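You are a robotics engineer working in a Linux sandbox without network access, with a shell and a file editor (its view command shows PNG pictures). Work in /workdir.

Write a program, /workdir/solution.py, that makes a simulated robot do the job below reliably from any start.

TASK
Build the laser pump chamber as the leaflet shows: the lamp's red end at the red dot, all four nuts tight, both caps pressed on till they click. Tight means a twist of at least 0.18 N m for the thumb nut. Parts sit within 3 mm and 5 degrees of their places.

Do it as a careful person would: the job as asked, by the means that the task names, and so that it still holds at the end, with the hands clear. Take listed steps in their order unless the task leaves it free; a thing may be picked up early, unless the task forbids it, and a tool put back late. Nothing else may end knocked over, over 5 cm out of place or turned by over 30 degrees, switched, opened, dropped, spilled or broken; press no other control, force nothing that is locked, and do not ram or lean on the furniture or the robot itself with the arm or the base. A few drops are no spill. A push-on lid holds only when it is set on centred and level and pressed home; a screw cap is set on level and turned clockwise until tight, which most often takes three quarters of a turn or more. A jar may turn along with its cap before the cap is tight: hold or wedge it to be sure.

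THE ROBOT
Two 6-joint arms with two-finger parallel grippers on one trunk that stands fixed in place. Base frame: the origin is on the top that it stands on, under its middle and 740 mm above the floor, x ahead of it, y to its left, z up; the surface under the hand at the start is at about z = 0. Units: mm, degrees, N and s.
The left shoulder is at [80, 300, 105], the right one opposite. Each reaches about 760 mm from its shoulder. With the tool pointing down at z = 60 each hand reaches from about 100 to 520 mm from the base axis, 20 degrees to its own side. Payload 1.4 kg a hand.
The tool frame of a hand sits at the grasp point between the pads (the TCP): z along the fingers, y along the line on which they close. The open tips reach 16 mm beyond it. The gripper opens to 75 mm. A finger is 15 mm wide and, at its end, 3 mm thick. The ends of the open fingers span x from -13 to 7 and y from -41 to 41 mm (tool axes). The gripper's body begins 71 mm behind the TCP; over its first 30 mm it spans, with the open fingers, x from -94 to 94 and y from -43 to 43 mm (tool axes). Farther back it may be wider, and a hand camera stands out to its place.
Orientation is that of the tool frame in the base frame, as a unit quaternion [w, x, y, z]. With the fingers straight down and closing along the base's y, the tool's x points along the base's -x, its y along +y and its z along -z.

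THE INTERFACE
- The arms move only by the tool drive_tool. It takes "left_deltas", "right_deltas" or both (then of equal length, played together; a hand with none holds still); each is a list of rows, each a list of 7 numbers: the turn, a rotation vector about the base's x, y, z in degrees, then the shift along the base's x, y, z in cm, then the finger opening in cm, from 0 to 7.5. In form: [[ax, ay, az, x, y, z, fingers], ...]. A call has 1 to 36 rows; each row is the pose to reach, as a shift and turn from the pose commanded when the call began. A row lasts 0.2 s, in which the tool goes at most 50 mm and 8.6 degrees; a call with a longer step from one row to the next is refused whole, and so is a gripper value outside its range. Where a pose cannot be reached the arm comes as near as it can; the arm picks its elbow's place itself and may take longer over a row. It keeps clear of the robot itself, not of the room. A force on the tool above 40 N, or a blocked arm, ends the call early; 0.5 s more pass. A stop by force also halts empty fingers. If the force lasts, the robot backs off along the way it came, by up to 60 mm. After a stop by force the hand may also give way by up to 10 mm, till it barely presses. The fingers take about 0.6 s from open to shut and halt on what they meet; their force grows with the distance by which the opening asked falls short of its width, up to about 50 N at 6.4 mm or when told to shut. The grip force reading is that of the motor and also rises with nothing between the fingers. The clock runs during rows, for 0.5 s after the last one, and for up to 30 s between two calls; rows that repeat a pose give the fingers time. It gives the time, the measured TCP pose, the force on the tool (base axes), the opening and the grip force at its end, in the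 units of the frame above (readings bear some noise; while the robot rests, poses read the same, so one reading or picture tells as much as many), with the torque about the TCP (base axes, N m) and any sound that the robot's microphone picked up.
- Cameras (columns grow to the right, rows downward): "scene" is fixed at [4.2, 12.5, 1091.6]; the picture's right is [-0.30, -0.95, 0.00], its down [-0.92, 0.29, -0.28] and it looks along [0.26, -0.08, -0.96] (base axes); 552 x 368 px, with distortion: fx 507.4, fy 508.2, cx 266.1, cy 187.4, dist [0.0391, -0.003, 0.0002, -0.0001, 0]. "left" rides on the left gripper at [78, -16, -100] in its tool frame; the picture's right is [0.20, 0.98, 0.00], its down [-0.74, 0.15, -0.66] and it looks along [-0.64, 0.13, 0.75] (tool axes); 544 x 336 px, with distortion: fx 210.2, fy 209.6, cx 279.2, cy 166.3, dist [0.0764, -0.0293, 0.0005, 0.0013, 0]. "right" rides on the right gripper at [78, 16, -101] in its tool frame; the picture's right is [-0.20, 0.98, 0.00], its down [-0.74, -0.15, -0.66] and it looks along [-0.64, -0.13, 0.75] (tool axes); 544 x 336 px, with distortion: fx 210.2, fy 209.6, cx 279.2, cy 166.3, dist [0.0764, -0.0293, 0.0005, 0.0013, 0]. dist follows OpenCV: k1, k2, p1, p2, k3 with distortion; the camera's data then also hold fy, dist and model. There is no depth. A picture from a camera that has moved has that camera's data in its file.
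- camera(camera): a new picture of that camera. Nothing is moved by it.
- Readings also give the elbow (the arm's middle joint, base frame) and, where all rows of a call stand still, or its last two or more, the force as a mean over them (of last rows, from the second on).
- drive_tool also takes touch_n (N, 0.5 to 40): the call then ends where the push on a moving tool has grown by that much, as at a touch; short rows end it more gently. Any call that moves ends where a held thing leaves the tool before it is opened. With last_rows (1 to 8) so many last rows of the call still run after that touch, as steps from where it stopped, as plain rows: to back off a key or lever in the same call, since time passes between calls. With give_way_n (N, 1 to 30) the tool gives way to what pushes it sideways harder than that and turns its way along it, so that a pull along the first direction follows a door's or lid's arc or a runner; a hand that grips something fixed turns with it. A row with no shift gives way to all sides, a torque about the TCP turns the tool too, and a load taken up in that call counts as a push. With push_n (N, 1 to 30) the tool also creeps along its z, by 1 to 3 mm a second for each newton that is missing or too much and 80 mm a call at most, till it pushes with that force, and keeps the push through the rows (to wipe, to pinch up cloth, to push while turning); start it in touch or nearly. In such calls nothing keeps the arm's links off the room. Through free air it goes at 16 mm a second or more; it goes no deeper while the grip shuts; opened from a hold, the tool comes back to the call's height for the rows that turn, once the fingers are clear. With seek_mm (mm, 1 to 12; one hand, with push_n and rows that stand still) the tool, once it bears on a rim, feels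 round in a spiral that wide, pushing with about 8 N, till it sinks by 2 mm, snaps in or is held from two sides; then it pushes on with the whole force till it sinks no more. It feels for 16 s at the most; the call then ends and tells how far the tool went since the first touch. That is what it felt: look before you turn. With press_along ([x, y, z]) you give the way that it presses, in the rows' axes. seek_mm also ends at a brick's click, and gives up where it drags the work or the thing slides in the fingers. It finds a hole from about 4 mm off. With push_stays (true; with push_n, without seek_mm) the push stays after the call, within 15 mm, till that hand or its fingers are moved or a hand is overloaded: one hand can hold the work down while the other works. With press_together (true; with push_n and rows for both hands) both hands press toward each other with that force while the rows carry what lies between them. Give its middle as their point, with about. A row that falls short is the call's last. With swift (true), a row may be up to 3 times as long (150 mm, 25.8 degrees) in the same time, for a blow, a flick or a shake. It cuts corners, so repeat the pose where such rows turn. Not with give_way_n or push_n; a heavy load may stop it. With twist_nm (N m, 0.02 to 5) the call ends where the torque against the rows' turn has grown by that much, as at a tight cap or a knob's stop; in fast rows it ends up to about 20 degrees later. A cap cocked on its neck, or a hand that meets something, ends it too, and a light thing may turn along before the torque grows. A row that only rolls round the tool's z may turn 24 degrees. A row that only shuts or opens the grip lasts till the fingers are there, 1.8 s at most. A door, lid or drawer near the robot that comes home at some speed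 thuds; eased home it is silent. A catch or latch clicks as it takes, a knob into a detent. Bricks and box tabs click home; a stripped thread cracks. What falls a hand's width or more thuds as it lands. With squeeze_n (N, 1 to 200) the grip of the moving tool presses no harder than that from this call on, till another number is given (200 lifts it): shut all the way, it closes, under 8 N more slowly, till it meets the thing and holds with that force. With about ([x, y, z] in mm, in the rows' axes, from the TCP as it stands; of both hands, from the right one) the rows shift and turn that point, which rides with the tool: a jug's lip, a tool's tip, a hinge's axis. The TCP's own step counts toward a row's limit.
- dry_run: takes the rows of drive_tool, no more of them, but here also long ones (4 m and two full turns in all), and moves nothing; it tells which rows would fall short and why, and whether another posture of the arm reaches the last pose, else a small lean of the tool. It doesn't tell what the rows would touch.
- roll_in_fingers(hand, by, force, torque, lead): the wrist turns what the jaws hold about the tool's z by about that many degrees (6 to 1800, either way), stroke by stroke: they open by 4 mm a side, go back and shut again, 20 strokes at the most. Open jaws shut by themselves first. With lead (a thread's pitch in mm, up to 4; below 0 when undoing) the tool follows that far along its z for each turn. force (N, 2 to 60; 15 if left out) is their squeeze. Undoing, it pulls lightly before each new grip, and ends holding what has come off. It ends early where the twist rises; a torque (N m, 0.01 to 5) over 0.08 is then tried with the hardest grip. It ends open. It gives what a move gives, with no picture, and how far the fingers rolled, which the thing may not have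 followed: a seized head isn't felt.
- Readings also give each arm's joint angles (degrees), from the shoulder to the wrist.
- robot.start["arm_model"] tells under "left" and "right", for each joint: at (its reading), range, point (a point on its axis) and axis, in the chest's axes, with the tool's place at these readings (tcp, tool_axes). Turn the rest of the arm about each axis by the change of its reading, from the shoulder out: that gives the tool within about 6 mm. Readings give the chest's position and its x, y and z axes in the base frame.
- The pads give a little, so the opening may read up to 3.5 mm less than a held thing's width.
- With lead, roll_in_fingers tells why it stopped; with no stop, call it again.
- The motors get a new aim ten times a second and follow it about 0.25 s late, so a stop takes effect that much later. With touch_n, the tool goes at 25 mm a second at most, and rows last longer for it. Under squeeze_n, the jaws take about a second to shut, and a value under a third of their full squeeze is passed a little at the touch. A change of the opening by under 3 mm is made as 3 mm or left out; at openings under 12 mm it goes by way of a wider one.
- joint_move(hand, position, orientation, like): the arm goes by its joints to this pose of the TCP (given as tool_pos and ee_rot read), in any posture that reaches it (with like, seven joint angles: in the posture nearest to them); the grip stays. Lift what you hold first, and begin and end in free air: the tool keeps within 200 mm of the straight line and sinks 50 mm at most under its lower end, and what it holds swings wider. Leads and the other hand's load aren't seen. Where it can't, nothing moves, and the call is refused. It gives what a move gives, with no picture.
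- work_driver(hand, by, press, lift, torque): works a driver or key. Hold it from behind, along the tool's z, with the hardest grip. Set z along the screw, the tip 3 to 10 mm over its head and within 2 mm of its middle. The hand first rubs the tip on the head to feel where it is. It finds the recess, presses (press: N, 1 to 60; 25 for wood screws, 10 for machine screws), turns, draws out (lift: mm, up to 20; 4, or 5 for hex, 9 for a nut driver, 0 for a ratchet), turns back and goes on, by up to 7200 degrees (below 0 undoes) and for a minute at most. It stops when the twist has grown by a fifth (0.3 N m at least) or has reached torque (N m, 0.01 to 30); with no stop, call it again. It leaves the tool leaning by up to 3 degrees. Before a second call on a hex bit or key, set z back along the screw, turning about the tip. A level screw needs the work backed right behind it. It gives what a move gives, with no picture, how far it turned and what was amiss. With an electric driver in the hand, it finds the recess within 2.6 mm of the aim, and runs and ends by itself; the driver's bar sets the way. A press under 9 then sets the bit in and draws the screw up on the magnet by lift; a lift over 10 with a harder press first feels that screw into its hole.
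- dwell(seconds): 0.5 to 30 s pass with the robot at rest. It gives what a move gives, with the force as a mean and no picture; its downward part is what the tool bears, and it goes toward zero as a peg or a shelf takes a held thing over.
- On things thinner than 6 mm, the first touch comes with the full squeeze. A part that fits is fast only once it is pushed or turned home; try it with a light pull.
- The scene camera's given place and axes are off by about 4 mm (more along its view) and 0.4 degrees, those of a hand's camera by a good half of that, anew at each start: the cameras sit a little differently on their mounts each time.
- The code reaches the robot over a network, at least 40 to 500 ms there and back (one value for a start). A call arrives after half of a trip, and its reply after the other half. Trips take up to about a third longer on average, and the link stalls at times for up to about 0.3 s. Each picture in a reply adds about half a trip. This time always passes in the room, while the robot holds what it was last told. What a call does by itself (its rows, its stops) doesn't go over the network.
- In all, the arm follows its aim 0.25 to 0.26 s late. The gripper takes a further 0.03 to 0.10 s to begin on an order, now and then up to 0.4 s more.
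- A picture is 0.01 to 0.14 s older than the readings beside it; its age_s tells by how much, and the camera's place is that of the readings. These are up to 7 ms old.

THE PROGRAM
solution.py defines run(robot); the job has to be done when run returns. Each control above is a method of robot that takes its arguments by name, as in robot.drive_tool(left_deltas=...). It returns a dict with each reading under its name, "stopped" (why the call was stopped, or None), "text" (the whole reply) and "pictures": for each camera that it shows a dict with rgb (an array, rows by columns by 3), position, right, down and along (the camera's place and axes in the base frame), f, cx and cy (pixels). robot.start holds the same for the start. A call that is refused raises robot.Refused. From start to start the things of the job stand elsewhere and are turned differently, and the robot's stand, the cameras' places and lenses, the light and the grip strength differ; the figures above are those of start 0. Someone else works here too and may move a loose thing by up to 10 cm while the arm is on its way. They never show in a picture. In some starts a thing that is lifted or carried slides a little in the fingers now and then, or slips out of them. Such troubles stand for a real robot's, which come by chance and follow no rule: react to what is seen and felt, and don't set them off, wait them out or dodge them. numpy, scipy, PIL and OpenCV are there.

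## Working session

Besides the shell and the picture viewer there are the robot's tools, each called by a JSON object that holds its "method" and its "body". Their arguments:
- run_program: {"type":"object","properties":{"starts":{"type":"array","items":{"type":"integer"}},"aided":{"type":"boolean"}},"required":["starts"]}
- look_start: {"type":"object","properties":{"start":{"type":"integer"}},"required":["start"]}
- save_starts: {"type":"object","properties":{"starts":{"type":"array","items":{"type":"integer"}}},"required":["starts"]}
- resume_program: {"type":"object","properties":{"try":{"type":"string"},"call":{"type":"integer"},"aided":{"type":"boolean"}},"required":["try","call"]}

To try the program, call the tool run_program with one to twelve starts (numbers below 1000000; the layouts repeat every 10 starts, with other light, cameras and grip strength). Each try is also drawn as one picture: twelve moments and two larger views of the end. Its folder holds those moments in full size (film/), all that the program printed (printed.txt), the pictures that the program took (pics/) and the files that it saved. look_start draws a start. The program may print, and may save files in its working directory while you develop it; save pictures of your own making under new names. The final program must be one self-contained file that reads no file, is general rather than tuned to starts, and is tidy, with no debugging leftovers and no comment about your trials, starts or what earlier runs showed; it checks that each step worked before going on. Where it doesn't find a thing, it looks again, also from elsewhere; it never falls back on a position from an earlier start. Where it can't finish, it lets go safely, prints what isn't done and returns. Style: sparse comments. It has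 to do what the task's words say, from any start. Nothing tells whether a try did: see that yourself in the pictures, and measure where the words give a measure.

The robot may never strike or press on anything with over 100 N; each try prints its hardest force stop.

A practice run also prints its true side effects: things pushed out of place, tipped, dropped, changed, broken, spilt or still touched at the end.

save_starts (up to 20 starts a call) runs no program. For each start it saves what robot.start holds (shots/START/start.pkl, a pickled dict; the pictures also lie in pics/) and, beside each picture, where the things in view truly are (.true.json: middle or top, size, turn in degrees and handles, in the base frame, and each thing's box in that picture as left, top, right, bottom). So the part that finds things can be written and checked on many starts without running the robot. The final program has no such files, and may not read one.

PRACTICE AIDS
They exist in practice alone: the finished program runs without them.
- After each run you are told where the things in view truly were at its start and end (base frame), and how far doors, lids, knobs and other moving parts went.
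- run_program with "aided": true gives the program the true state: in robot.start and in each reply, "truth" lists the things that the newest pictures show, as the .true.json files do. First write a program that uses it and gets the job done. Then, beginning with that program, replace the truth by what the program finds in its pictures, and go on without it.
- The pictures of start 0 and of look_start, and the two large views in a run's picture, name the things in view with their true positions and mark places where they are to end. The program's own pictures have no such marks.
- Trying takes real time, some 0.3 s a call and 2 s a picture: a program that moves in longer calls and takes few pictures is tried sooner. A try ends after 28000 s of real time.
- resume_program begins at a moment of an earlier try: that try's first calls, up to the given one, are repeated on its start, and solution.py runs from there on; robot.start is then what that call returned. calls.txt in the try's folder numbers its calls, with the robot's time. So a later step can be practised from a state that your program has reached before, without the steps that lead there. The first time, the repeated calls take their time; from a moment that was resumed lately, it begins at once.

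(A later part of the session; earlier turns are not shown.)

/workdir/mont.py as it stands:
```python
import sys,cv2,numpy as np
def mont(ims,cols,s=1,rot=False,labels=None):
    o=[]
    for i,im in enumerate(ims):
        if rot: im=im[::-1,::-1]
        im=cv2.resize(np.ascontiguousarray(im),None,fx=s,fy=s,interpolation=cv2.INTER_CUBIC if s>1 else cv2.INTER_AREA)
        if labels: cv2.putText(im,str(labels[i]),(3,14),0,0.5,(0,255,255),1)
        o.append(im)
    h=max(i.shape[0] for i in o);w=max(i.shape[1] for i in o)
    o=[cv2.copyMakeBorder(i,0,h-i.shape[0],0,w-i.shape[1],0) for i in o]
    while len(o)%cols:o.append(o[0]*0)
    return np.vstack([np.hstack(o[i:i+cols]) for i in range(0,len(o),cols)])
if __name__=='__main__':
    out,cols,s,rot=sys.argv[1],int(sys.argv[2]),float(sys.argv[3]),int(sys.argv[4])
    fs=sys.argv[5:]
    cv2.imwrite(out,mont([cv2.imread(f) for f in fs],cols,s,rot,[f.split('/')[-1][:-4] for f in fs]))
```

```bash
cd /workdir && ls -la . dev runs && cat dev/p1_geom.py
```

```text
.:
total 48
drwxr-xr-x  8 agent agent 4096 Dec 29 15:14 .
drwxr-xr-x 22 root  root  4096 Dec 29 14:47 ..
drwxr-xr-x  3 agent agent 4096 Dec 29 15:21 dev
-rw-r--r--  1 agent agent  948 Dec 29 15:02 geo.py
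-rw-r--r--  1 agent agent  847 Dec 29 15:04 mont.py
drwxr-xr-x  2 agent agent 4096 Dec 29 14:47 pics
drwxr-xr-x 15 agent agent 4096 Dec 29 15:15 runs
drwxr-xr-x 22 agent agent 4096 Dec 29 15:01 shots
-rw-r--r--  1 agent agent 1282 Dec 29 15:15 solution.py
drwxr-xr-x  3 agent agent 4096 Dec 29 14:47 start0
drwxr-xr-x  2 agent agent 4096 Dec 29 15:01 v

dev:
total 60
drwxr-xr-x 3 agent agent  4096 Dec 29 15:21 .
drwxr-xr-x 8 agent agent  4096 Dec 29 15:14 ..
drwxr-xr-x 2 agent agent  4096 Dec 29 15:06 __pycache__
-rw-r--r-- 1 agent agent  1714 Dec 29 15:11 bundle.py
-rw-r--r-- 1 agent agent  2894 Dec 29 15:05 kin.py
-rw-r--r-- 1 agent agent  1470 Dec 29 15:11 models0.py
-rw-r--r-- 1 agent agent  2578 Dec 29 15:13 models1.py
-rw-r--r-- 1 agent agent 11314 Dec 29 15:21 p1_geom.py
-rw-r--r-- 1 agent agent  5755 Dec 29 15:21 p2_vis.py
-rw-r--r-- 1 agent agent  8897 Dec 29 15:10 vis.py

runs:
total 60
drwxr-xr-x 15 agent agent 4096 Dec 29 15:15 .
drwxr-xr-x  8 agent agent 4096 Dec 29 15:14 ..
drwxr-xr-x  3 agent agent 4096 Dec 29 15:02 002_start3
drwxr-xr-x  4 agent agent 4096 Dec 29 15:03 003_start0
drwxr-xr-x  4 agent agent 4096 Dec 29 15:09 004_start18
drwxr-xr-x  4 agent agent 4096 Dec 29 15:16 005_start0
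drwxr-xr-x  4 agent agent 4096 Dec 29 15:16 005_start1
drwxr-xr-x  4 agent agent 4096 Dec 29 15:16 005_start17
drwxr-xr-x  4 agent agent 4096 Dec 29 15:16 005_start18
drwxr-xr-x  4 agent agent 4096 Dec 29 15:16 005_start19
drwxr-xr-x  4 agent agent 4096 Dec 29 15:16 005_start2
drwxr-xr-x  4 agent agent 4096 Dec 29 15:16 005_start3
drwxr-xr-x  4 agent agent 4096 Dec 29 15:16 005_start4
drwxr-xr-x  4 agent agent 4096 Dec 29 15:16 005_start5
drwxr-xr-x  4 agent agent 4096 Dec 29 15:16 005_start6
"""Assembles the laser pump chamber with two arms, guided by their hand cameras.

Every part has an edge model that is fitted to the pictures. The base plate serves as the
reference from which the errors of the arms' own pose readings are learnt.
"""
import itertools
import math

import cv2
import numpy as np
from scipy.optimize import least_squares
from scipy.spatial import ConvexHull
from scipy.spatial.transform import Rotation

UP = np.array([0.0, 0.0, 1.0])
DOWN = np.diag([-1.0, 1.0, -1.0, 1.0])


# ---------------------------------------------------------------- frames

def frame(rot=np.eye(3), pos=(0, 0, 0)):
    m = np.eye(4)
    m[:3, :3], m[:3, 3] = rot, pos
    return m


def turn(degrees):
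    return cv2.Rodrigues(np.radians(np.asarray(degrees, float)))[0]


def angles(rot):
    return Rotation.from_matrix(rot).as_rotvec(degrees=True)


def twist(x):
    return frame(turn(x[3:6]), x[:3])


def at(x, y, z=0.0, yaw=0.0):
    return twist([x, y, z, 0, 0, yaw])


def nudge(m, x):
    """Shifts a frame by x[:3] and turns it about its own origin by x[3:], in the outer axes."""
    return frame(turn(x[3:6]) @ m[:3, :3], m[:3, 3] + x[:3])


def offset(a, b):
    """The nudge that takes frame a to frame b."""
    return np.r_[b[:3, 3] - a[:3, 3], angles(b[:3, :3] @ a[:3, :3].T)]


def raised(m, dz):
    return at(0, 0, dz) @ m


def inv(m):
    return frame(m[:3, :3].T, -m[:3, :3].T @ m[:3, 3])


def apply(m, points):
    return np.asarray(points, float) @ m[:3, :3].T + m[:3, 3]


def unit(v):
    v = np.asarray(v, float)
    return v / np.maximum(np.linalg.norm(v, axis=-1, keepdims=True), 1e-9)


def norm(v):
    return float(np.linalg.norm(v))


def yaw_of(m):
    return math.degrees(math.atan2(-m[0, 1], m[1, 1]))


def tool_pose(x, y, z, yaw=0.0, pitch=0.0):
    """Fingers down; yaw 0 closes along y, and pitch swings the tips away from the camera."""
    return at(x, y, z, yaw) @ twist([0, 0, 0, 0, -pitch, 0]) @ DOWN


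# ---------------------------------------------------------------- shapes

class Shape:
    """Sampled edges for fitting, and convex solids for occlusion and clearance."""

    def __init__(self, step=3.0):
        self.step = step
        self.samples = np.zeros((0, 12))  # point, tangent, normals of the two faces
        self.tubes, self.solids = [], []
        self.corners = np.zeros((0, 3))

    def line(self, a, b, n1, n2, trim=1.0):
        a, b = np.array(a, float), np.array(b, float)
        length = norm(b - a)
        if length > 2 * trim + 0.2:
            n = max(1, round(length / self.step))
            ts = (trim + (length - 2 * trim) * (np.arange(n) + 0.5) / n) / length
            self.samples = np.vstack([self.samples] + [np.r_[a + (b - a) * t, unit(b - a), n1, n2] for t in ts])
        return self

    def ring(self, centre, radius, n, axis=UP, rim=False):
        spokes = self.spokes(axis, n)
        rows = [np.r_[centre + radius * e, np.cross(axis, e), axis, e if rim else axis] for e in spokes]
        self.samples = np.vstack([self.samples] + rows)
        return self

    @staticmethod
    def spokes(axis, n):
        u = unit(np.cross(axis, [0.3, 0.5, 0.81]))
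        t = np.arange(n) * 2 * math.pi / n
        return np.outer(np.cos(t), u) + np.outer(np.sin(t), np.cross(axis, u))

    def solid(self, points):
        points = np.array(points, float)
        self.solids.append((np.unique(ConvexHull(points).equations.round(4), axis=0), points))
        self.corners = np.vstack([self.corners, points])
        return self

    def block(self, lo, hi):
        return self.solid(list(itertools.product(*zip(lo, hi))))

    def cylinder(self, a, b, radius, ends=(True, True), n=20, opaque=True):
        a, b = np.array(a, float), np.array(b, float)
        axis = unit(b - a)
        for end, sign, shown in zip((a, b), (-1, 1), ends):
            if shown:
                self.ring(end, radius, n, sign * axis, rim=True)
        self.tubes.append((a + axis, b - axis, radius, max(2, round(norm(b - a) / self.step))))
        if opaque:
            self.solid([end + radius * e for end in (a, b) for e in self.spokes(axis, 12)])
        return self

    def prism(self, profile, half, smooth=()):
        """Edges of an (x, z) profile, given anticlockwise, drawn out along y."""
        points = np.array([(x, 0, z) for x, z in profile], float)
        along = unit(np.roll(points, -1, 0) - points)
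        normals = np.c_[along[:, 2], np.zeros(len(points)), -along[:, 0]]
        y = np.array([0, 1.0, 0])
        for i, p in enumerate(points):
            j = (i + 1) % len(points)
            if i not in smooth:
                self.line(p - half * y, p + half * y, normals[i - 1], normals[i])
            for s in (-1, 1):
                self.line(p + s * half * y, points[j] + s * half * y, normals[i], s * y,
                          0 if i in smooth or j in smooth else 1)
        return self

    def box(self, x, y, z0, z1):
        return self.prism([(-x, z0), (x, z0), (x, z1), (-x, z1)], y).block((-x, -y, z0), (x, y, z1))

    def edges(self, eye):
        """Points and tangents of the edges that can be seen from eye."""
        s = self.samples
        to_eye = unit(eye - s[:, :3])
        s = s[np.maximum((to_eye * s[:, 6:9]).sum(1), (to_eye * s[:, 9:]).sum(1)) > 0.08]
        points, tangents = [s[:, :3]], [s[:, 3:6]]
        for a, b, radius, n in self.tubes:
            axis = unit(b - a)
            out = eye - a - axis * ((eye - a) @ axis)
            k = radius / max(norm(out), 1e-6)
            for side in (-1, 1) if k < 0.9 else ():
                rim = radius * (unit(out) * k + side * np.cross(axis, unit(out)) * math.sqrt(1 - k * k))
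                points.append(a + rim + np.outer((np.arange(n) + 0.5) / n, b - a))
                tangents.append(np.tile(axis, (n, 1)))
        points, tangents = np.vstack(points), np.vstack(tangents)
        seen = ~self.hides(eye, points, -0.35)
        return points[seen], tangents[seen]

    def hides(self, eye, points, grow):
        hidden = np.zeros(len(points), bool)
        for planes, _ in self.solids:
            rate = (points - eye) @ planes[:, :3].T
            t = (grow - planes[:, :3] @ eye - planes[:, 3]) / np.where(np.abs(rate) < 1e-9, 1e-9, rate)
            enter, leave = np.where(rate < 0, t, 0).max(1), np.where(rate >= 0, t, 1).min(1)
            hidden |= np.maximum(enter, 0) < np.minimum(leave, 1)
        return hidden

    def distance(self, points):
        return min((points @ planes[:, :3].T + planes[:, 3]).max(1).min() for planes, _ in self.solids)


# Base frame: the middle of the plate's top. Parts stand on their origin; tubes lie through theirs.
PLATE, STUD_TOP, PORT_TOP = 20.2, 59.2, 14.0
STUDS = [(36, -54), (-36, 54), (36, 54), (-36, -54)]
SPOTS = {'blue': (30, 107, 0), 'orange': (30, -107, 0), 'red': (-13, -107, 0)}


def base_shape():
    s = Shape(4).block((-54.5, -124.5, -PLATE), (54.5, 124.5, -1.25))
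    for e in (-1, 1):
        s.line((54.5 * e, -124.5, -1.25), (54.5 * e, 124.5, -1.25), (e, 0, 0), UP)
        s.line((-54.5, 124.5 * e, -1.25), (54.5, 124.5 * e, -1.25), (0, e, 0), UP)
        s.ring((30, 107 * e, 0), 13.85, 28).ring((44, 85 * e, 0), 1.65, 8)
        s.cylinder((30, 107 * e, 0), (30, 107 * e, 13.8), 3.9, (False, True), 12)
    for x, y in STUDS:
        s.cylinder((x, y, 0), (x, y, STUD_TOP - 1), 2.95, (False, False))
        s.ring((x, y, STUD_TOP), 1.9, 10, rim=True)
    return s.ring(SPOTS['red'], 7.87, 24)


def bar_shape(height, notched_top):
    level, sign = (height, -1) if notched_top else (0, 1)
    notches = [(c - 6.5 * math.cos(t), level + sign * 6.5 * math.sin(t))
               for c in (-13, 13) for t in np.linspace(0, math.pi, 7)]
    if notched_top:
        profile, first = [(-46, 0), (46, 0), (46, height)] + notches[::-1] + [(-46, height)], 4
    else:
        profile, first = [(-46, 0)] + notches + [(46, 0), (46, height), (-46, height)], 2
    s = Shape(2.5).prism(profile, 9, [first + i + j for i in (0, 7) for j in range(5)])
    s.block((-46, -9, 0 if notched_top else 6.5), (46, 9, height - 6.5 if notched_top else height))
    for a, b in ((-46, -19.5), (-6.5, 6.5), (19.5, 46)):
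        s.block((a, -9, 0), (b, 9, height))
    return s.ring((-36, 0, height), 3.5, 14).ring((36, 0, height), 3.5, 14)


def cover_shape():
    s = Shape(3).box(48, 66, 0, 7.8).box(6.6, 21.6, 7.8, 25.3)
    for x, y in STUDS:
        s.ring((x, y, 7.8), 3.7, 14)
    for e in (-1, 1):
        label = [(22 * e, -30.1, 7.8), (34.1 * e, -30.1, 7.8), (34.1 * e, 30.1, 7.8), (22 * e, 30.1, 7.8)]
        for i in range(4):
            s.line(label[i - 1], label[i], UP, UP)
    return s


def flat_shape():
    trough = [(20.7 * t, 8.7 + 5.4 * t * t) for t in np.linspace(1, -1, 7)]
    s = Shape(3).prism([(-27, 0), (27, 0), (27, 10), (20.7, 10)] + trough + [(-20.7, 10), (-27, 10)], 44, range(5, 10))
    for e in (-1, 1):
        s.block((20.7 * e, -44, 0), (27 * e, 44, 10))
        s.solid([(x * e, y, z) for x, z in ((0, 0), (0, 8.2), (20.7, 13), (20.7, 0)) for y in (-44, 44)])
    return s


def arch_shape():
    inner = [(-21.4, 0), (-21.4, 14), (-18.4, 21.2), (-11.3, 24.2)]
    outer = [(27, 0), (27, 26.7), (23.6, 30.4)]
    profile = inner + [(-x, z) for x, z in inner[::-1]] + outer + [(-x, z) for x, z in outer[::-1]]
    s = Shape(3).prism(profile, 44, range(1, 7))
    s.solid([(x * e, y, z) for e in (-1, 1) for x, z in [(27, 24.2)] + outer[1:] for y in (-44, 44)])
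    return s.block((21.4, -44, 0), (27, 44, 24.2)).block((-21.4, -44, 0), (-27, 44, 24.2))


def tube_shape(half, core):
    s = Shape(2.5)
    for e in (-1, 1):
        s.cylinder((0, 64.7 * e, 0), (0, half * e, 0), 8.45)
        s.cylinder((0, 42.6 * e, 0), (0, 64.7 * e, 0), 5.95, (True, False))
    return s.cylinder((0, -42.6, 0), (0, 42.6, 0), core, (False, False))


def finger_edges(gap):
    """The outline of both fingers as a hand camera sees it while they are wide open."""
    s = Shape(2.5)
    outline = [(6.27, 23.26, -48.98), (6.45, 7.49, -11.45), (6.13, 2.88, 15.8), (6.38, 0.1, 15.78), None,
               (1.72, 0.26, 16.42), (-4.62, 0.1, 15.94), (-17.46, 0.14, 1.88), (-47.9, 2.2, -31.5)]
    for e in (-1, 1):
        for a, b in zip(outline, outline[1:]):
            if a and b:
                s.line(*((np.array([a, b]) + [0, gap / 2, 0]) * [1, e, 1]), (1, 0, 0), (1, 0, 0), 0.8)
    return s


def hand_solids(gap):
    """Convex pieces of the gripper, in the tool frame."""
    levels = [(16.2, -4.8, 3), (-10, -28.5, 7.5), (-52, -66, 25.5), (-71, -66, 25.5)]
    pieces = [[(x, e * (gap / 2 + y), z) for z, back, thick in pair for x in (back, 6.8) for y in (0, thick)]
              for e in (-1, 1) for pair in zip(levels, levels[1:])]
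    pieces.append(list(itertools.product((-80, 14), (-56, 56), (-68, -130))))
    return np.array(pieces, float)


def hand_points(gap):
    """Points all over the gripper and its camera, for clearance checks."""
    camera = np.array([list(itertools.product((60, 105), (-42, 42), (-78, -125)))], float)
    u, v, w = (g.reshape(-1, 1) for g in np.meshgrid(*(np.linspace(0, 1, n) for n in (6, 7, 4)), indexing='ij'))
    weights = np.hstack([a * b * c for a in (1 - u, u) for b in (1 - v, v) for c in (1 - w, w)])
    return (weights @ np.vstack([hand_solids(gap), camera])).reshape(-1, 3)
```

```bash
cd /workdir && cat dev/p2_vis.py && cat dev/kin.py && cat /tmp/t.py && cat solution.py
```

```text
# ---------------------------------------------------------------- pictures

class View:
    """One picture of a hand camera. Frames given to its methods are in the camera's axes."""

    def __init__(self, picture):
        self.image = picture['rgb'].astype(np.float32)
        self.focal = np.array([picture['f'], picture.get('fy', picture['f'])])
        self.centre = np.array([picture['cx'], picture['cy']])
        self.dist = np.array(picture.get('dist', np.zeros(5)), float)
        self.free = np.zeros(self.image.shape[:2], bool)
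        self.free[3:-3, 3:-3] = True
        self.pose = None

    def project(self, points):
        z = np.maximum(points[..., 2], 1e-3)
        x, y = points[..., 0] / z, points[..., 1] / z
        r = np.minimum(x * x + y * y, 2.6)
        k1, k2, p1, p2, k3 = self.dist
        g = 1 + r * (k1 + r * (k2 + r * k3))
        return np.stack([x * g + 2 * p1 * x * y + p2 * (r + 2 * x * x),
                         y * g + p1 * (r + 2 * y * y) + 2 * p2 * x * y], -1) * self.focal + self.centre

    def on_level(self, pixels, z):
        """Where the rays through these pixels meet a level plane, in the world."""
        k = np.array([[self.focal[0], 0, self.centre[0]], [0, self.focal[1], self.centre[1]], [0, 0, 1]])
        flat = cv2.undistortPoints(np.array(pixels, float).reshape(-1, 1, 2), k, self.dist).reshape(-1, 2)
        rays = np.c_[flat, np.ones(len(flat))] @ self.pose[:3, :3].T
        return self.pose[:3, 3] + rays * ((z - self.pose[2, 3]) / np.minimum(rays[:, 2:], -1e-3))

    def lookup(self, layer, pixels):
        h, w = self.free.shape
        i = np.clip(pixels.round(), 0, [w - 1, h - 1]).astype(int)
        return layer[i[..., 1], i[..., 0]]

    def silhouette(self, pieces, m, grow=0):
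        mask = np.zeros(self.free.shape, np.uint8)
        for points in pieces:
            points = apply(m, points)
            if points[:, 2].max() > 10:
                points[:, 2] = np.maximum(points[:, 2], 10)
                hull = cv2.convexHull((8 * self.project(points).clip(-3000, 3000)).astype(np.int32))
                cv2.fillConvexPoly(mask, hull, 1, shift=3)
        return (cv2.dilate(mask, np.ones((2 * grow + 1,) * 2, np.uint8)) if grow else mask) > 0

    def outline(self, shape, m, others=()):
        """The shape's visible edge points, their pixels and their normals in the picture."""
        points, tangents = shape.edges(inv(m)[:3, 3])
        seen = apply(m, points)
        pixels = self.project(seen)
        step = self.project(apply(m, points + 0.2 * tangents)) - pixels
        ok = self.lookup(self.free, pixels) & (seen[:, 2] > 15)
        ok &= np.linalg.norm(step, axis=1) * seen[:, 2] > 0.05 * self.focal[0]
        for other, pose in others:
            back = inv(pose)
            ok[ok] = ~other.hides(back[:3, 3], apply(back, seen[ok]), -0.1)
        step = unit(step[ok])
        return points[ok], pixels[ok], np.c_[-step[:, 1], step[:, 0]]

    def snap(self, pixels, normals, reach):
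        """Distance along each normal to the likeliest image edge, and a weight for it."""
        k = np.arange(-reach - 1.5, reach + 1.6, 0.5)
        grid = pixels[:, None] + normals[:, None] * k[:, None]
        along = np.c_[normals[:, 1], -normals[:, 0]][:, None]
        line = sum(cv2.remap(self.image, (grid + a * along).astype(np.float32), None, cv2.INTER_CUBIC,
                             borderMode=cv2.BORDER_REPLICATE) for a in (-1.2, 0, 1.2)) / 3
        slope = np.linalg.norm(line[:, 3:-1] + line[:, 4:] - line[:, :-4] - line[:, 1:-3], axis=2) / 2
        before, mid, after, k = slope[:, :-2], slope[:, 1:-1], slope[:, 2:], k[3:-3]
        score = ((mid >= before) & (mid > after)) * mid / (mid + 25) * np.exp(-0.5 * (k / (0.7 * reach)) ** 2)
        rows, i = np.arange(len(pixels)), score.argmax(1)
        a, b, c = before[rows, i], mid[rows, i], after[rows, i]
        found = score.max(1) > 0
        return found * (k[i] + 0.25 * (a - c) / np.minimum(a - 2 * b + c, -1e-6)), found * b * b / (b * b + 144)

    def fit(self, items, sigma, reaches=(5, 3, 2, 2), start=None):
        """Finds the parameters x, near zero by sigma, that lay the models' edges on the picture's.

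        items(x) gives (shape, frame, fitted) for each model; those not fitted only hide others.
        Returns x and the share of the edge points that match.
        """
        sigma = np.array(sigma, float)
        x = np.zeros(len(sigma)) if start is None else np.array(start, float)
        share = 0.0
        for reach in reaches:
            now = items(x)
            varied = [items(x + d) for d in 0.01 * np.eye(len(x))]
            rows = []
            for i, (shape, m, fitted) in enumerate(now):
                if fitted:
                    points, pixels, normals = self.outline(shape, m, [o[:2] for o in now[:i] + now[i + 1:]])
                    if len(points):
                        moved = np.array([self.project(apply(v[i][1], points)) - pixels for v in varied])
                        rows.append((100 * (moved * normals).sum(2).T, *self.snap(pixels, normals, reach)))
            if sum(len(r[0]) for r in rows) < 12:
                return x, 0.0
            jac, error, weight = (np.concatenate(a) for a in zip(*rows))
            step = np.zeros(len(x))
            for scale in np.geomspace(reach / 2, max(0.45, reach / 5), 5):
                w = weight / (1 + ((error - jac @ step) / scale) ** 2) ** 2 / 0.36
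                step = np.linalg.solve(jac.T @ (jac * w[:, None]) + np.diag(sigma ** -2),
                                       jac.T @ (w * error) - x / sigma ** 2)
            x = x + step
            share = float((weight * np.exp(-0.5 * ((error - jac @ step) / 0.7) ** 2)).mean())
        return x, share
import numpy as np, math
from scipy.spatial.transform import Rotation as Rot
DOWN=np.diag([-1.,1,-1])
def rv(*a): return Rot.from_rotvec(np.radians(a)).as_matrix()
def T(R=np.eye(3),p=(0,0,0)):
    M=np.eye(4);M[:3,:3]=R;M[:3,3]=p;return M
def pose(p,yaw=0,pitch=0,roll=0): return T(rv(0,0,yaw)@rv(0,-pitch,0)@rv(roll,0,0)@DOWN,p)
def rvec(R): return Rot.from_matrix(R).as_rotvec(degrees=True)
IDX=[0,1,3,4,5,6]
class Kin:
    def __init__(s,start,side):
        m=start['arm_model'][side]
        s.q0=np.array(m['at'])[IDX];s.rng=np.array(m['range'])[IDX]
        c=np.array(start['chest position'])
        s.pt=np.array(m['point'])[IDX]+c;s.ax=np.array(m['axis'])[IDX];s.ax/=np.linalg.norm(s.ax,axis=1)[:,None]
        s.T0=T(Rot.from_matrix(np.array(m['tool_axes']).T).as_matrix(),np.array(m['tcp'])+c)
    def fk(s,q,jac=False):
        M=np.eye(4);P=[];A=[]
        for a,p,d in zip(s.ax,s.pt,np.radians(q-s.q0)):
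            P.append(M[:3,:3]@p+M[:3,3]);A.append(M[:3,:3]@a)
            R=Rot.from_rotvec(a*d).as_matrix();M=M@T(R,p-R@p)
        M=M@s.T0
        if not jac:return M
        A=np.array(A);P=np.array(P)
        return M,np.vstack([np.cross(A,M[:3,3]-P).T*math.pi/180,A.T])
    def ik(s,G,q=None):
        q=s.q0.copy() if q is None else np.array(q,float)
        for i in range(60):
            M,J=s.fk(q,True)
            e=np.r_[G[:3,3]-M[:3,3],rvec(G[:3,:3]@M[:3,:3].T)]
            if np.abs(e).max()<.02:return q
            w=np.array([1,1,1,4,4,4.]);Jw=J*w[:,None]
            d=np.linalg.solve(Jw.T@Jw+.02*np.eye(6),Jw.T@(e*w));q=q+d*min(1,20/np.abs(d).max())
        return None
    def margin(s,G):
        q=s.ik(G)
        if q is None:return -99
        return min((q-s.rng[:,0]).min(),(s.rng[:,1]-q).min())
class Arm:
    def __init__(s,robot,side):
        s.r=robot;s.side=side;s.last=robot.start;s.gap=75;s.kin=Kin(robot.start,side)
    def read(s):
        q=s.last[s.side+'_ee_rot']
        return T(Rot.from_quat([*q[1:],q[0]]).as_matrix(),s.last[s.side+'_tool_pos'])
    def step(s,d,w=(0,0,0),gap=None,hold=1,speed=30,**k):
        if gap is not None:s.gap=gap
        d=np.array(d,float);w=np.array(w,float)
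        n=max(1,math.ceil(np.linalg.norm(d)/speed),math.ceil(np.linalg.norm(w)/7))
        rows=[[*(w*t),*(d*t/10),s.gap/10] for t in [(i+1)/n for i in range(n)]+[1]*hold]
        s.last=s.r.drive_tool(**{s.side+'_deltas':[[float(x) for x in r] for r in rows]},**k)
        return s.last
    def err(s,G):
        M=s.read();return G[:3,3]-M[:3,3],rvec(G[:3,:3]@M[:3,:3].T)
    def go(s,G,gap=None,**k):
        if s.kin.margin(G)<0: print('unreachable',G[:3,3]);return None
        s.step(*s.err(G),gap,**k)
        d,w=s.err(G)
        print(s.side,'go',np.round(G[:3,3],1),'err',np.round(d,1),np.round(w,1),s.last['stopped'],s.last[s.side+'_contact_force'],[l for l in s.last['text'].split('\n') if 'reach' in l])
        return s.last
import sys;sys.path.insert(0,'/workdir/dev');sys.path.insert(0,'/workdir')
exec(open('dev/p1_geom.py').read()+open('dev/p2_vis.py').read())
from kin import Kin,IDX
import pickle,time
from mont import mont
np.set_printoptions(suppress=True,linewidth=200)
S=[0,1,2,3,4,5,6,17,18,19]
V0,X0=pickle.load(open('/tmp/fing.pkl','rb'))
base=base_shape();fe=finger_edges(75);out={};rng=np.random.default_rng(0)
for s in S:
    st,log=pickle.load(open(f'runs/005_start{s}/log.pkl','rb'))
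    for side in ('right','left'):
        LL=[l for l in log if l[1]==side and l[0]!='gap']
        def tool(r):q=r[side+'_ee_rot'];return frame(Rotation.from_quat([*q[1:],q[0]]).as_matrix(),r[side+'_tool_pos'])
        def cam(p):return frame(Rotation.from_matrix(np.array([p['right'],p['down'],p['along']]).T).as_matrix(),p['position'])
        m=np.mean([inv(tool(l[2]))@cam(l[3]) for l in LL],0);m=frame(Rotation.from_matrix(m[:3,:3]).as_matrix(),m[:3,3])
        v=View(dict(LL[0][3],rgb=np.mean([l[3]['rgb'] for l in LL[:7]],0)))
        f=lambda x:[(fe,inv(nudge(m,x)),True)]
        best=max((v.fit(f,[2.5]*3+[.15]*3,(10,6,4,3,2,2),[a,b,c,0,0,0]) for a,b,c in [(0,0,0)]+list(itertools.product((-2.5,2.5),repeat=3))),key=lambda r:r[1])
        M=nudge(m,best[0]);print(s,side,round(best[1],2),(M[:3,3]-[78,16 if side=='right' else -16,-100]-X0[(s,side)][:3]).round(2),end=' ')
        e=np.zeros(6);res=[]
        for k,l in enumerate([l for l in LL if l[0]=='base']+[l for l in LL if l[0]=='table'][2:3]):
            v=View(l[3]);v.free&=~v.silhouette(hand_solids(75),inv(M),3);t=tool(l[2]);B=at(336,0,PLATE)
            f=lambda x:[(base,inv(nudge(t,x)@M)@B,True)]
            c=[]
            for j in range(150 if k==0 else 25):
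                c.append(v.fit(f,[12,12,8,4,4,4],(14,10,7,5,3,2),e+rng.normal(size=6)*([7,7,4,2.2,2.2,2.2] if k==0 else [3,3,2,.7,.7,.7])))
                if c[-1][1]>.72:break
            x,g=max(c,key=lambda r:r[1])
            x,g=v.fit(f,[12,12,8,4,4,4],(3,2,2),x)
            if k==0:e=x
            res.append((np.array(l[2][side+'_joint angles'])[IDX],t,inv(B)@nudge(t,x),g));print(round(g,2),end=' ')
        print(e.round(1));out[s,side]=(M,res)
pickle.dump(out,open('/tmp/cal.pkl','wb'))
import sys;sys.path.insert(0,'/workdir/dev')
from kin import *
import pickle,io,contextlib
def run(robot):
    A=Arm(robot,'right');L=Arm(robot,'left')
    log=[]
    def shot(a,tag):
        r=robot.camera(camera=a.side);log.append((tag,a.side,{k:v for k,v in a.last.items() if k!='pictures'},dict(r['pictures'][a.side],truth=r.get('truth'))));return r
    def view(a,tag,p,yaw=0,pit=0,roll=0):
        with contextlib.redirect_stdout(io.StringIO()):r=a.go(pose(p,yaw,pit,roll),hold=2)
        if r: shot(a,tag)
        else: print('unreach',p)
    for a,s in ((A,-1),(L,1)):
        view(a,'table',(385,s*280,118),0,3)
        view(a,'table',(225,s*260,140),0,-3)
        view(a,'table',(225,s*130,135),0,0)
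        for p,yaw,pit in [((335,s*54,115),0,3),((335,s*40,114),s*40,0),((335,s*80,115),-s*90,8),((345,0,115),-s*45,12),((420,s*60,125),-s*20,12),((320,s*20,112),0,0)]:
            view(a,'base',p,yaw,pit)
        view(a,'table',(430,s*220,130),0,15)
        view(a,'gap',(540,s*130,260),-s*15,55)
        for g in (55,35,18,6):
            a.step((0,0,0),gap=g,hold=3);shot(a,'gap')
        a.step((0,0,0),gap=75,hold=3)
        view(a,'table',(430,s*260,130),0,15)
        view(a,'table',(330,s*340,125),0,0)
    pickle.dump((dict(robot.start),log),open('log.pkl','wb'))
```

```bash
cd /workdir && ls v pics shots/0 shots/0/pics start0/pics && cat mont.py && python3 -c "
import json
d=json.load(open('shots/0/pics/000_scene.true.json'))
print(json.dumps(d)[:4000])
"
```

```text
pics:

shots/0:
pics
start.pkl

shots/0/pics:
000_left.json
000_left.png
000_left.true.json
000_right.json
000_right.png
000_right.true.json
000_scene.json
000_scene.png
000_scene.true.json

start0/pics:
000_left.json
000_left.png
000_right.json
000_right.png
000_scene.json
000_scene.png

v:
a.png
b.png
import sys,cv2,numpy as np
def mont(ims,cols,s=1,rot=False,labels=None):
    o=[]
    for i,im in enumerate(ims):
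        if rot: im=im[::-1,::-1]
        im=cv2.resize(np.ascontiguousarray(im),None,fx=s,fy=s,interpolation=cv2.INTER_CUBIC if s>1 else cv2.INTER_AREA)
        if labels: cv2.putText(im,str(labels[i]),(3,14),0,0.5,(0,255,255),1)
        o.append(im)
    h=max(i.shape[0] for i in o);w=max(i.shape[1] for i in o)
    o=[cv2.copyMakeBorder(i,0,h-i.shape[0],0,w-i.shape[1],0) for i in o]
    while len(o)%cols:o.append(o[0]*0)
    return np.vstack([np.hstack(o[i:i+cols]) for i in range(0,len(o),cols)])
if __name__=='__main__':
    out,cols,s,rot=sys.argv[1],int(sys.argv[2]),float(sys.argv[3]),int(sys.argv[4])
    fs=sys.argv[5:]
    cv2.imwrite(out,mont([cv2.imread(f) for f in fs],cols,s,rot,[f.split('/')[-1][:-4] for f in fs]))
{"time_s": 0.0, "things": [{"name": "tube saddle", "centre": [202.0, -166.0, 12.0], "size": [18.0, 92.0, 24.0], "yaw": -84.0, "tilt": 0, "foot_top_z": [0.0, 24.0], "box": [306, 198, 332, 241]}, {"name": "tube clamp", "centre": [298.0, -282.0, 9.0], "size": [18.0, 92.0, 18.0], "yaw": -78.0, "tilt": 0, "foot_top_z": [0.0, 18.0], "box": [340, 145, 369, 185]}, {"name": "tube saddle", "centre": [279.0, -215.0, 12.0], "size": [18.0, 92.0, 24.0], "yaw": -84.0, "tilt": 0, "foot_top_z": [0.0, 24.0], "box": [317, 159, 342, 202]}, {"name": "tube clamp", "centre": [265.0, -351.0, 9.0], "size": [18.0, 92.0, 18.0], "yaw": -87.0, "tilt": 0, "foot_top_z": [0.0, 18.0], "box": [376, 148, 397, 190]}, {"name": "flat reflector", "centre": [442.0, 209.0, 7.0], "size": [88.0, 54.0, 14.0], "yaw": -14.0, "tilt": 0, "foot_top_z": [0.0, 14.0], "box": [113, 148, 139, 188]}, {"name": "arched reflector", "centre": [441.0, 345.0, 15.0], "size": [88.0, 54.0, 30.0], "yaw": -6.0, "tilt": 0, "foot_top_z": [0.0, 31.0], "box": [50, 167, 81, 208]}, {"name": "laser rod", "centre": [331.0, 272.0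, 20.0], "size": [152.0, 17.0, 17.0], "yaw": -111.0, "tilt": 5, "foot_top_z": [11.0, 29.0], "box": [70, 216, 143, 228]}, {"name": "arc lamp", "centre": [286.0, 289.0, 20.0], "size": [172.0, 17.0, 17.0], "yaw": -111.0, "tilt": 6, "foot_top_z": [11.0, 29.0], "box": [75, 239, 145, 251]}, {"name": "chamber cover", "centre": [449.0, -284.0, 13.0], "size": [132.0, 96.0, 26.0], "yaw": -91.0, "tilt": 0, "foot_top_z": [0.0, 26.0], "box": [299, 84, 364, 133]}, {"name": "thumb nut", "centre": [451.0, 44.0, 8.0], "size": [26.0, 26.0, 15.0], "yaw": -65.0, "tilt": 0, "foot_top_z": [0.0, 15.0], "box": [191, 138, 202, 150]}, {"name": "thumb nut", "centre": [485.0, -23.0, 8.0], "size": [26.0, 26.0, 15.0], "yaw": -90.0, "tilt": 0, "foot_top_z": [0.0, 15.0], "box": [215, 117, 226, 128]}, {"name": "thumb nut", "centre": [365.0, -160.0, 8.0], "size": [26.0, 26.0, 15.0], "yaw": -78.0, "tilt": 0, "foot_top_z": [0.0, 15.0], "box": [288, 147, 299, 159]}, {"name": "thumb nut", "centre": [422.0, -155.0, 8.0], "size": [26.0, 26.0, 15.0], "yaw": -119.0, "tilt": 0, "foot_top_z": [0.0, 15.0], "box": [278, 125, 289, 138]}, {"name": "blue port cap", "centre": [448.0, 90.0, 11.0], "size": [18.0, 18.0, 22.0], "yaw": -98.0, "tilt": 0, "foot_top_z": [0.0, 22.0], "box": [172, 145, 182, 156]}, {"name": "orange port cap", "centre": [443.0, 134.0, 11.0], "size": [18.0, 18.0, 22.0], "yaw": -112.0, "tilt": 0, "foot_top_z": [0.0, 22.0], "box": [153, 153, 163, 163]}, {"name": "tube rest", "centre": [309.0, 281.0, 10.0], "size": [130.0, 90.0, 20.0], "yaw": -111.0, "tilt": 0, "foot_top_z": [0.0, 20.0], "box": [76, 211, 141, 257]}]}
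```

View /workdir/start0/pics/000_scene.png

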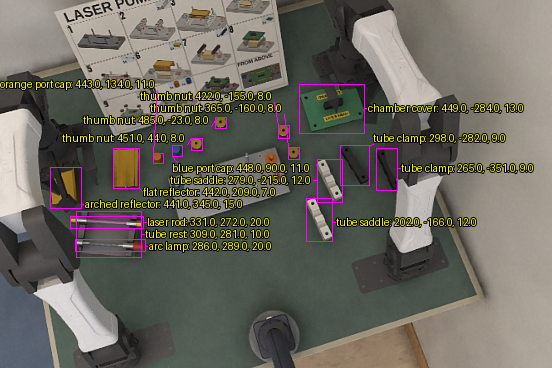

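```bash
cd /workdir && cat > /tmp/m.py <<'E'
import sys,pickle,cv2
sys.path.insert(0,'/workdir')
from mont import mont
s=sys.argv[1]
st,log=pickle.load(open(f'runs/005_start{s}/log.pkl','rb'))
L=[l for l in log if l[0]!='gap']
idx=[0,1,2,3,7,9,12,13,14,15,19,21]
cv2.imwrite('v/a.png',mont([L[i][3]['rgb'][...,::-1] for i in idx],3,1,True,[f'{i} {L[i][1]}' for i in idx]))
E
python3 /tmp/m.py 2
```

```text
(no output)
```

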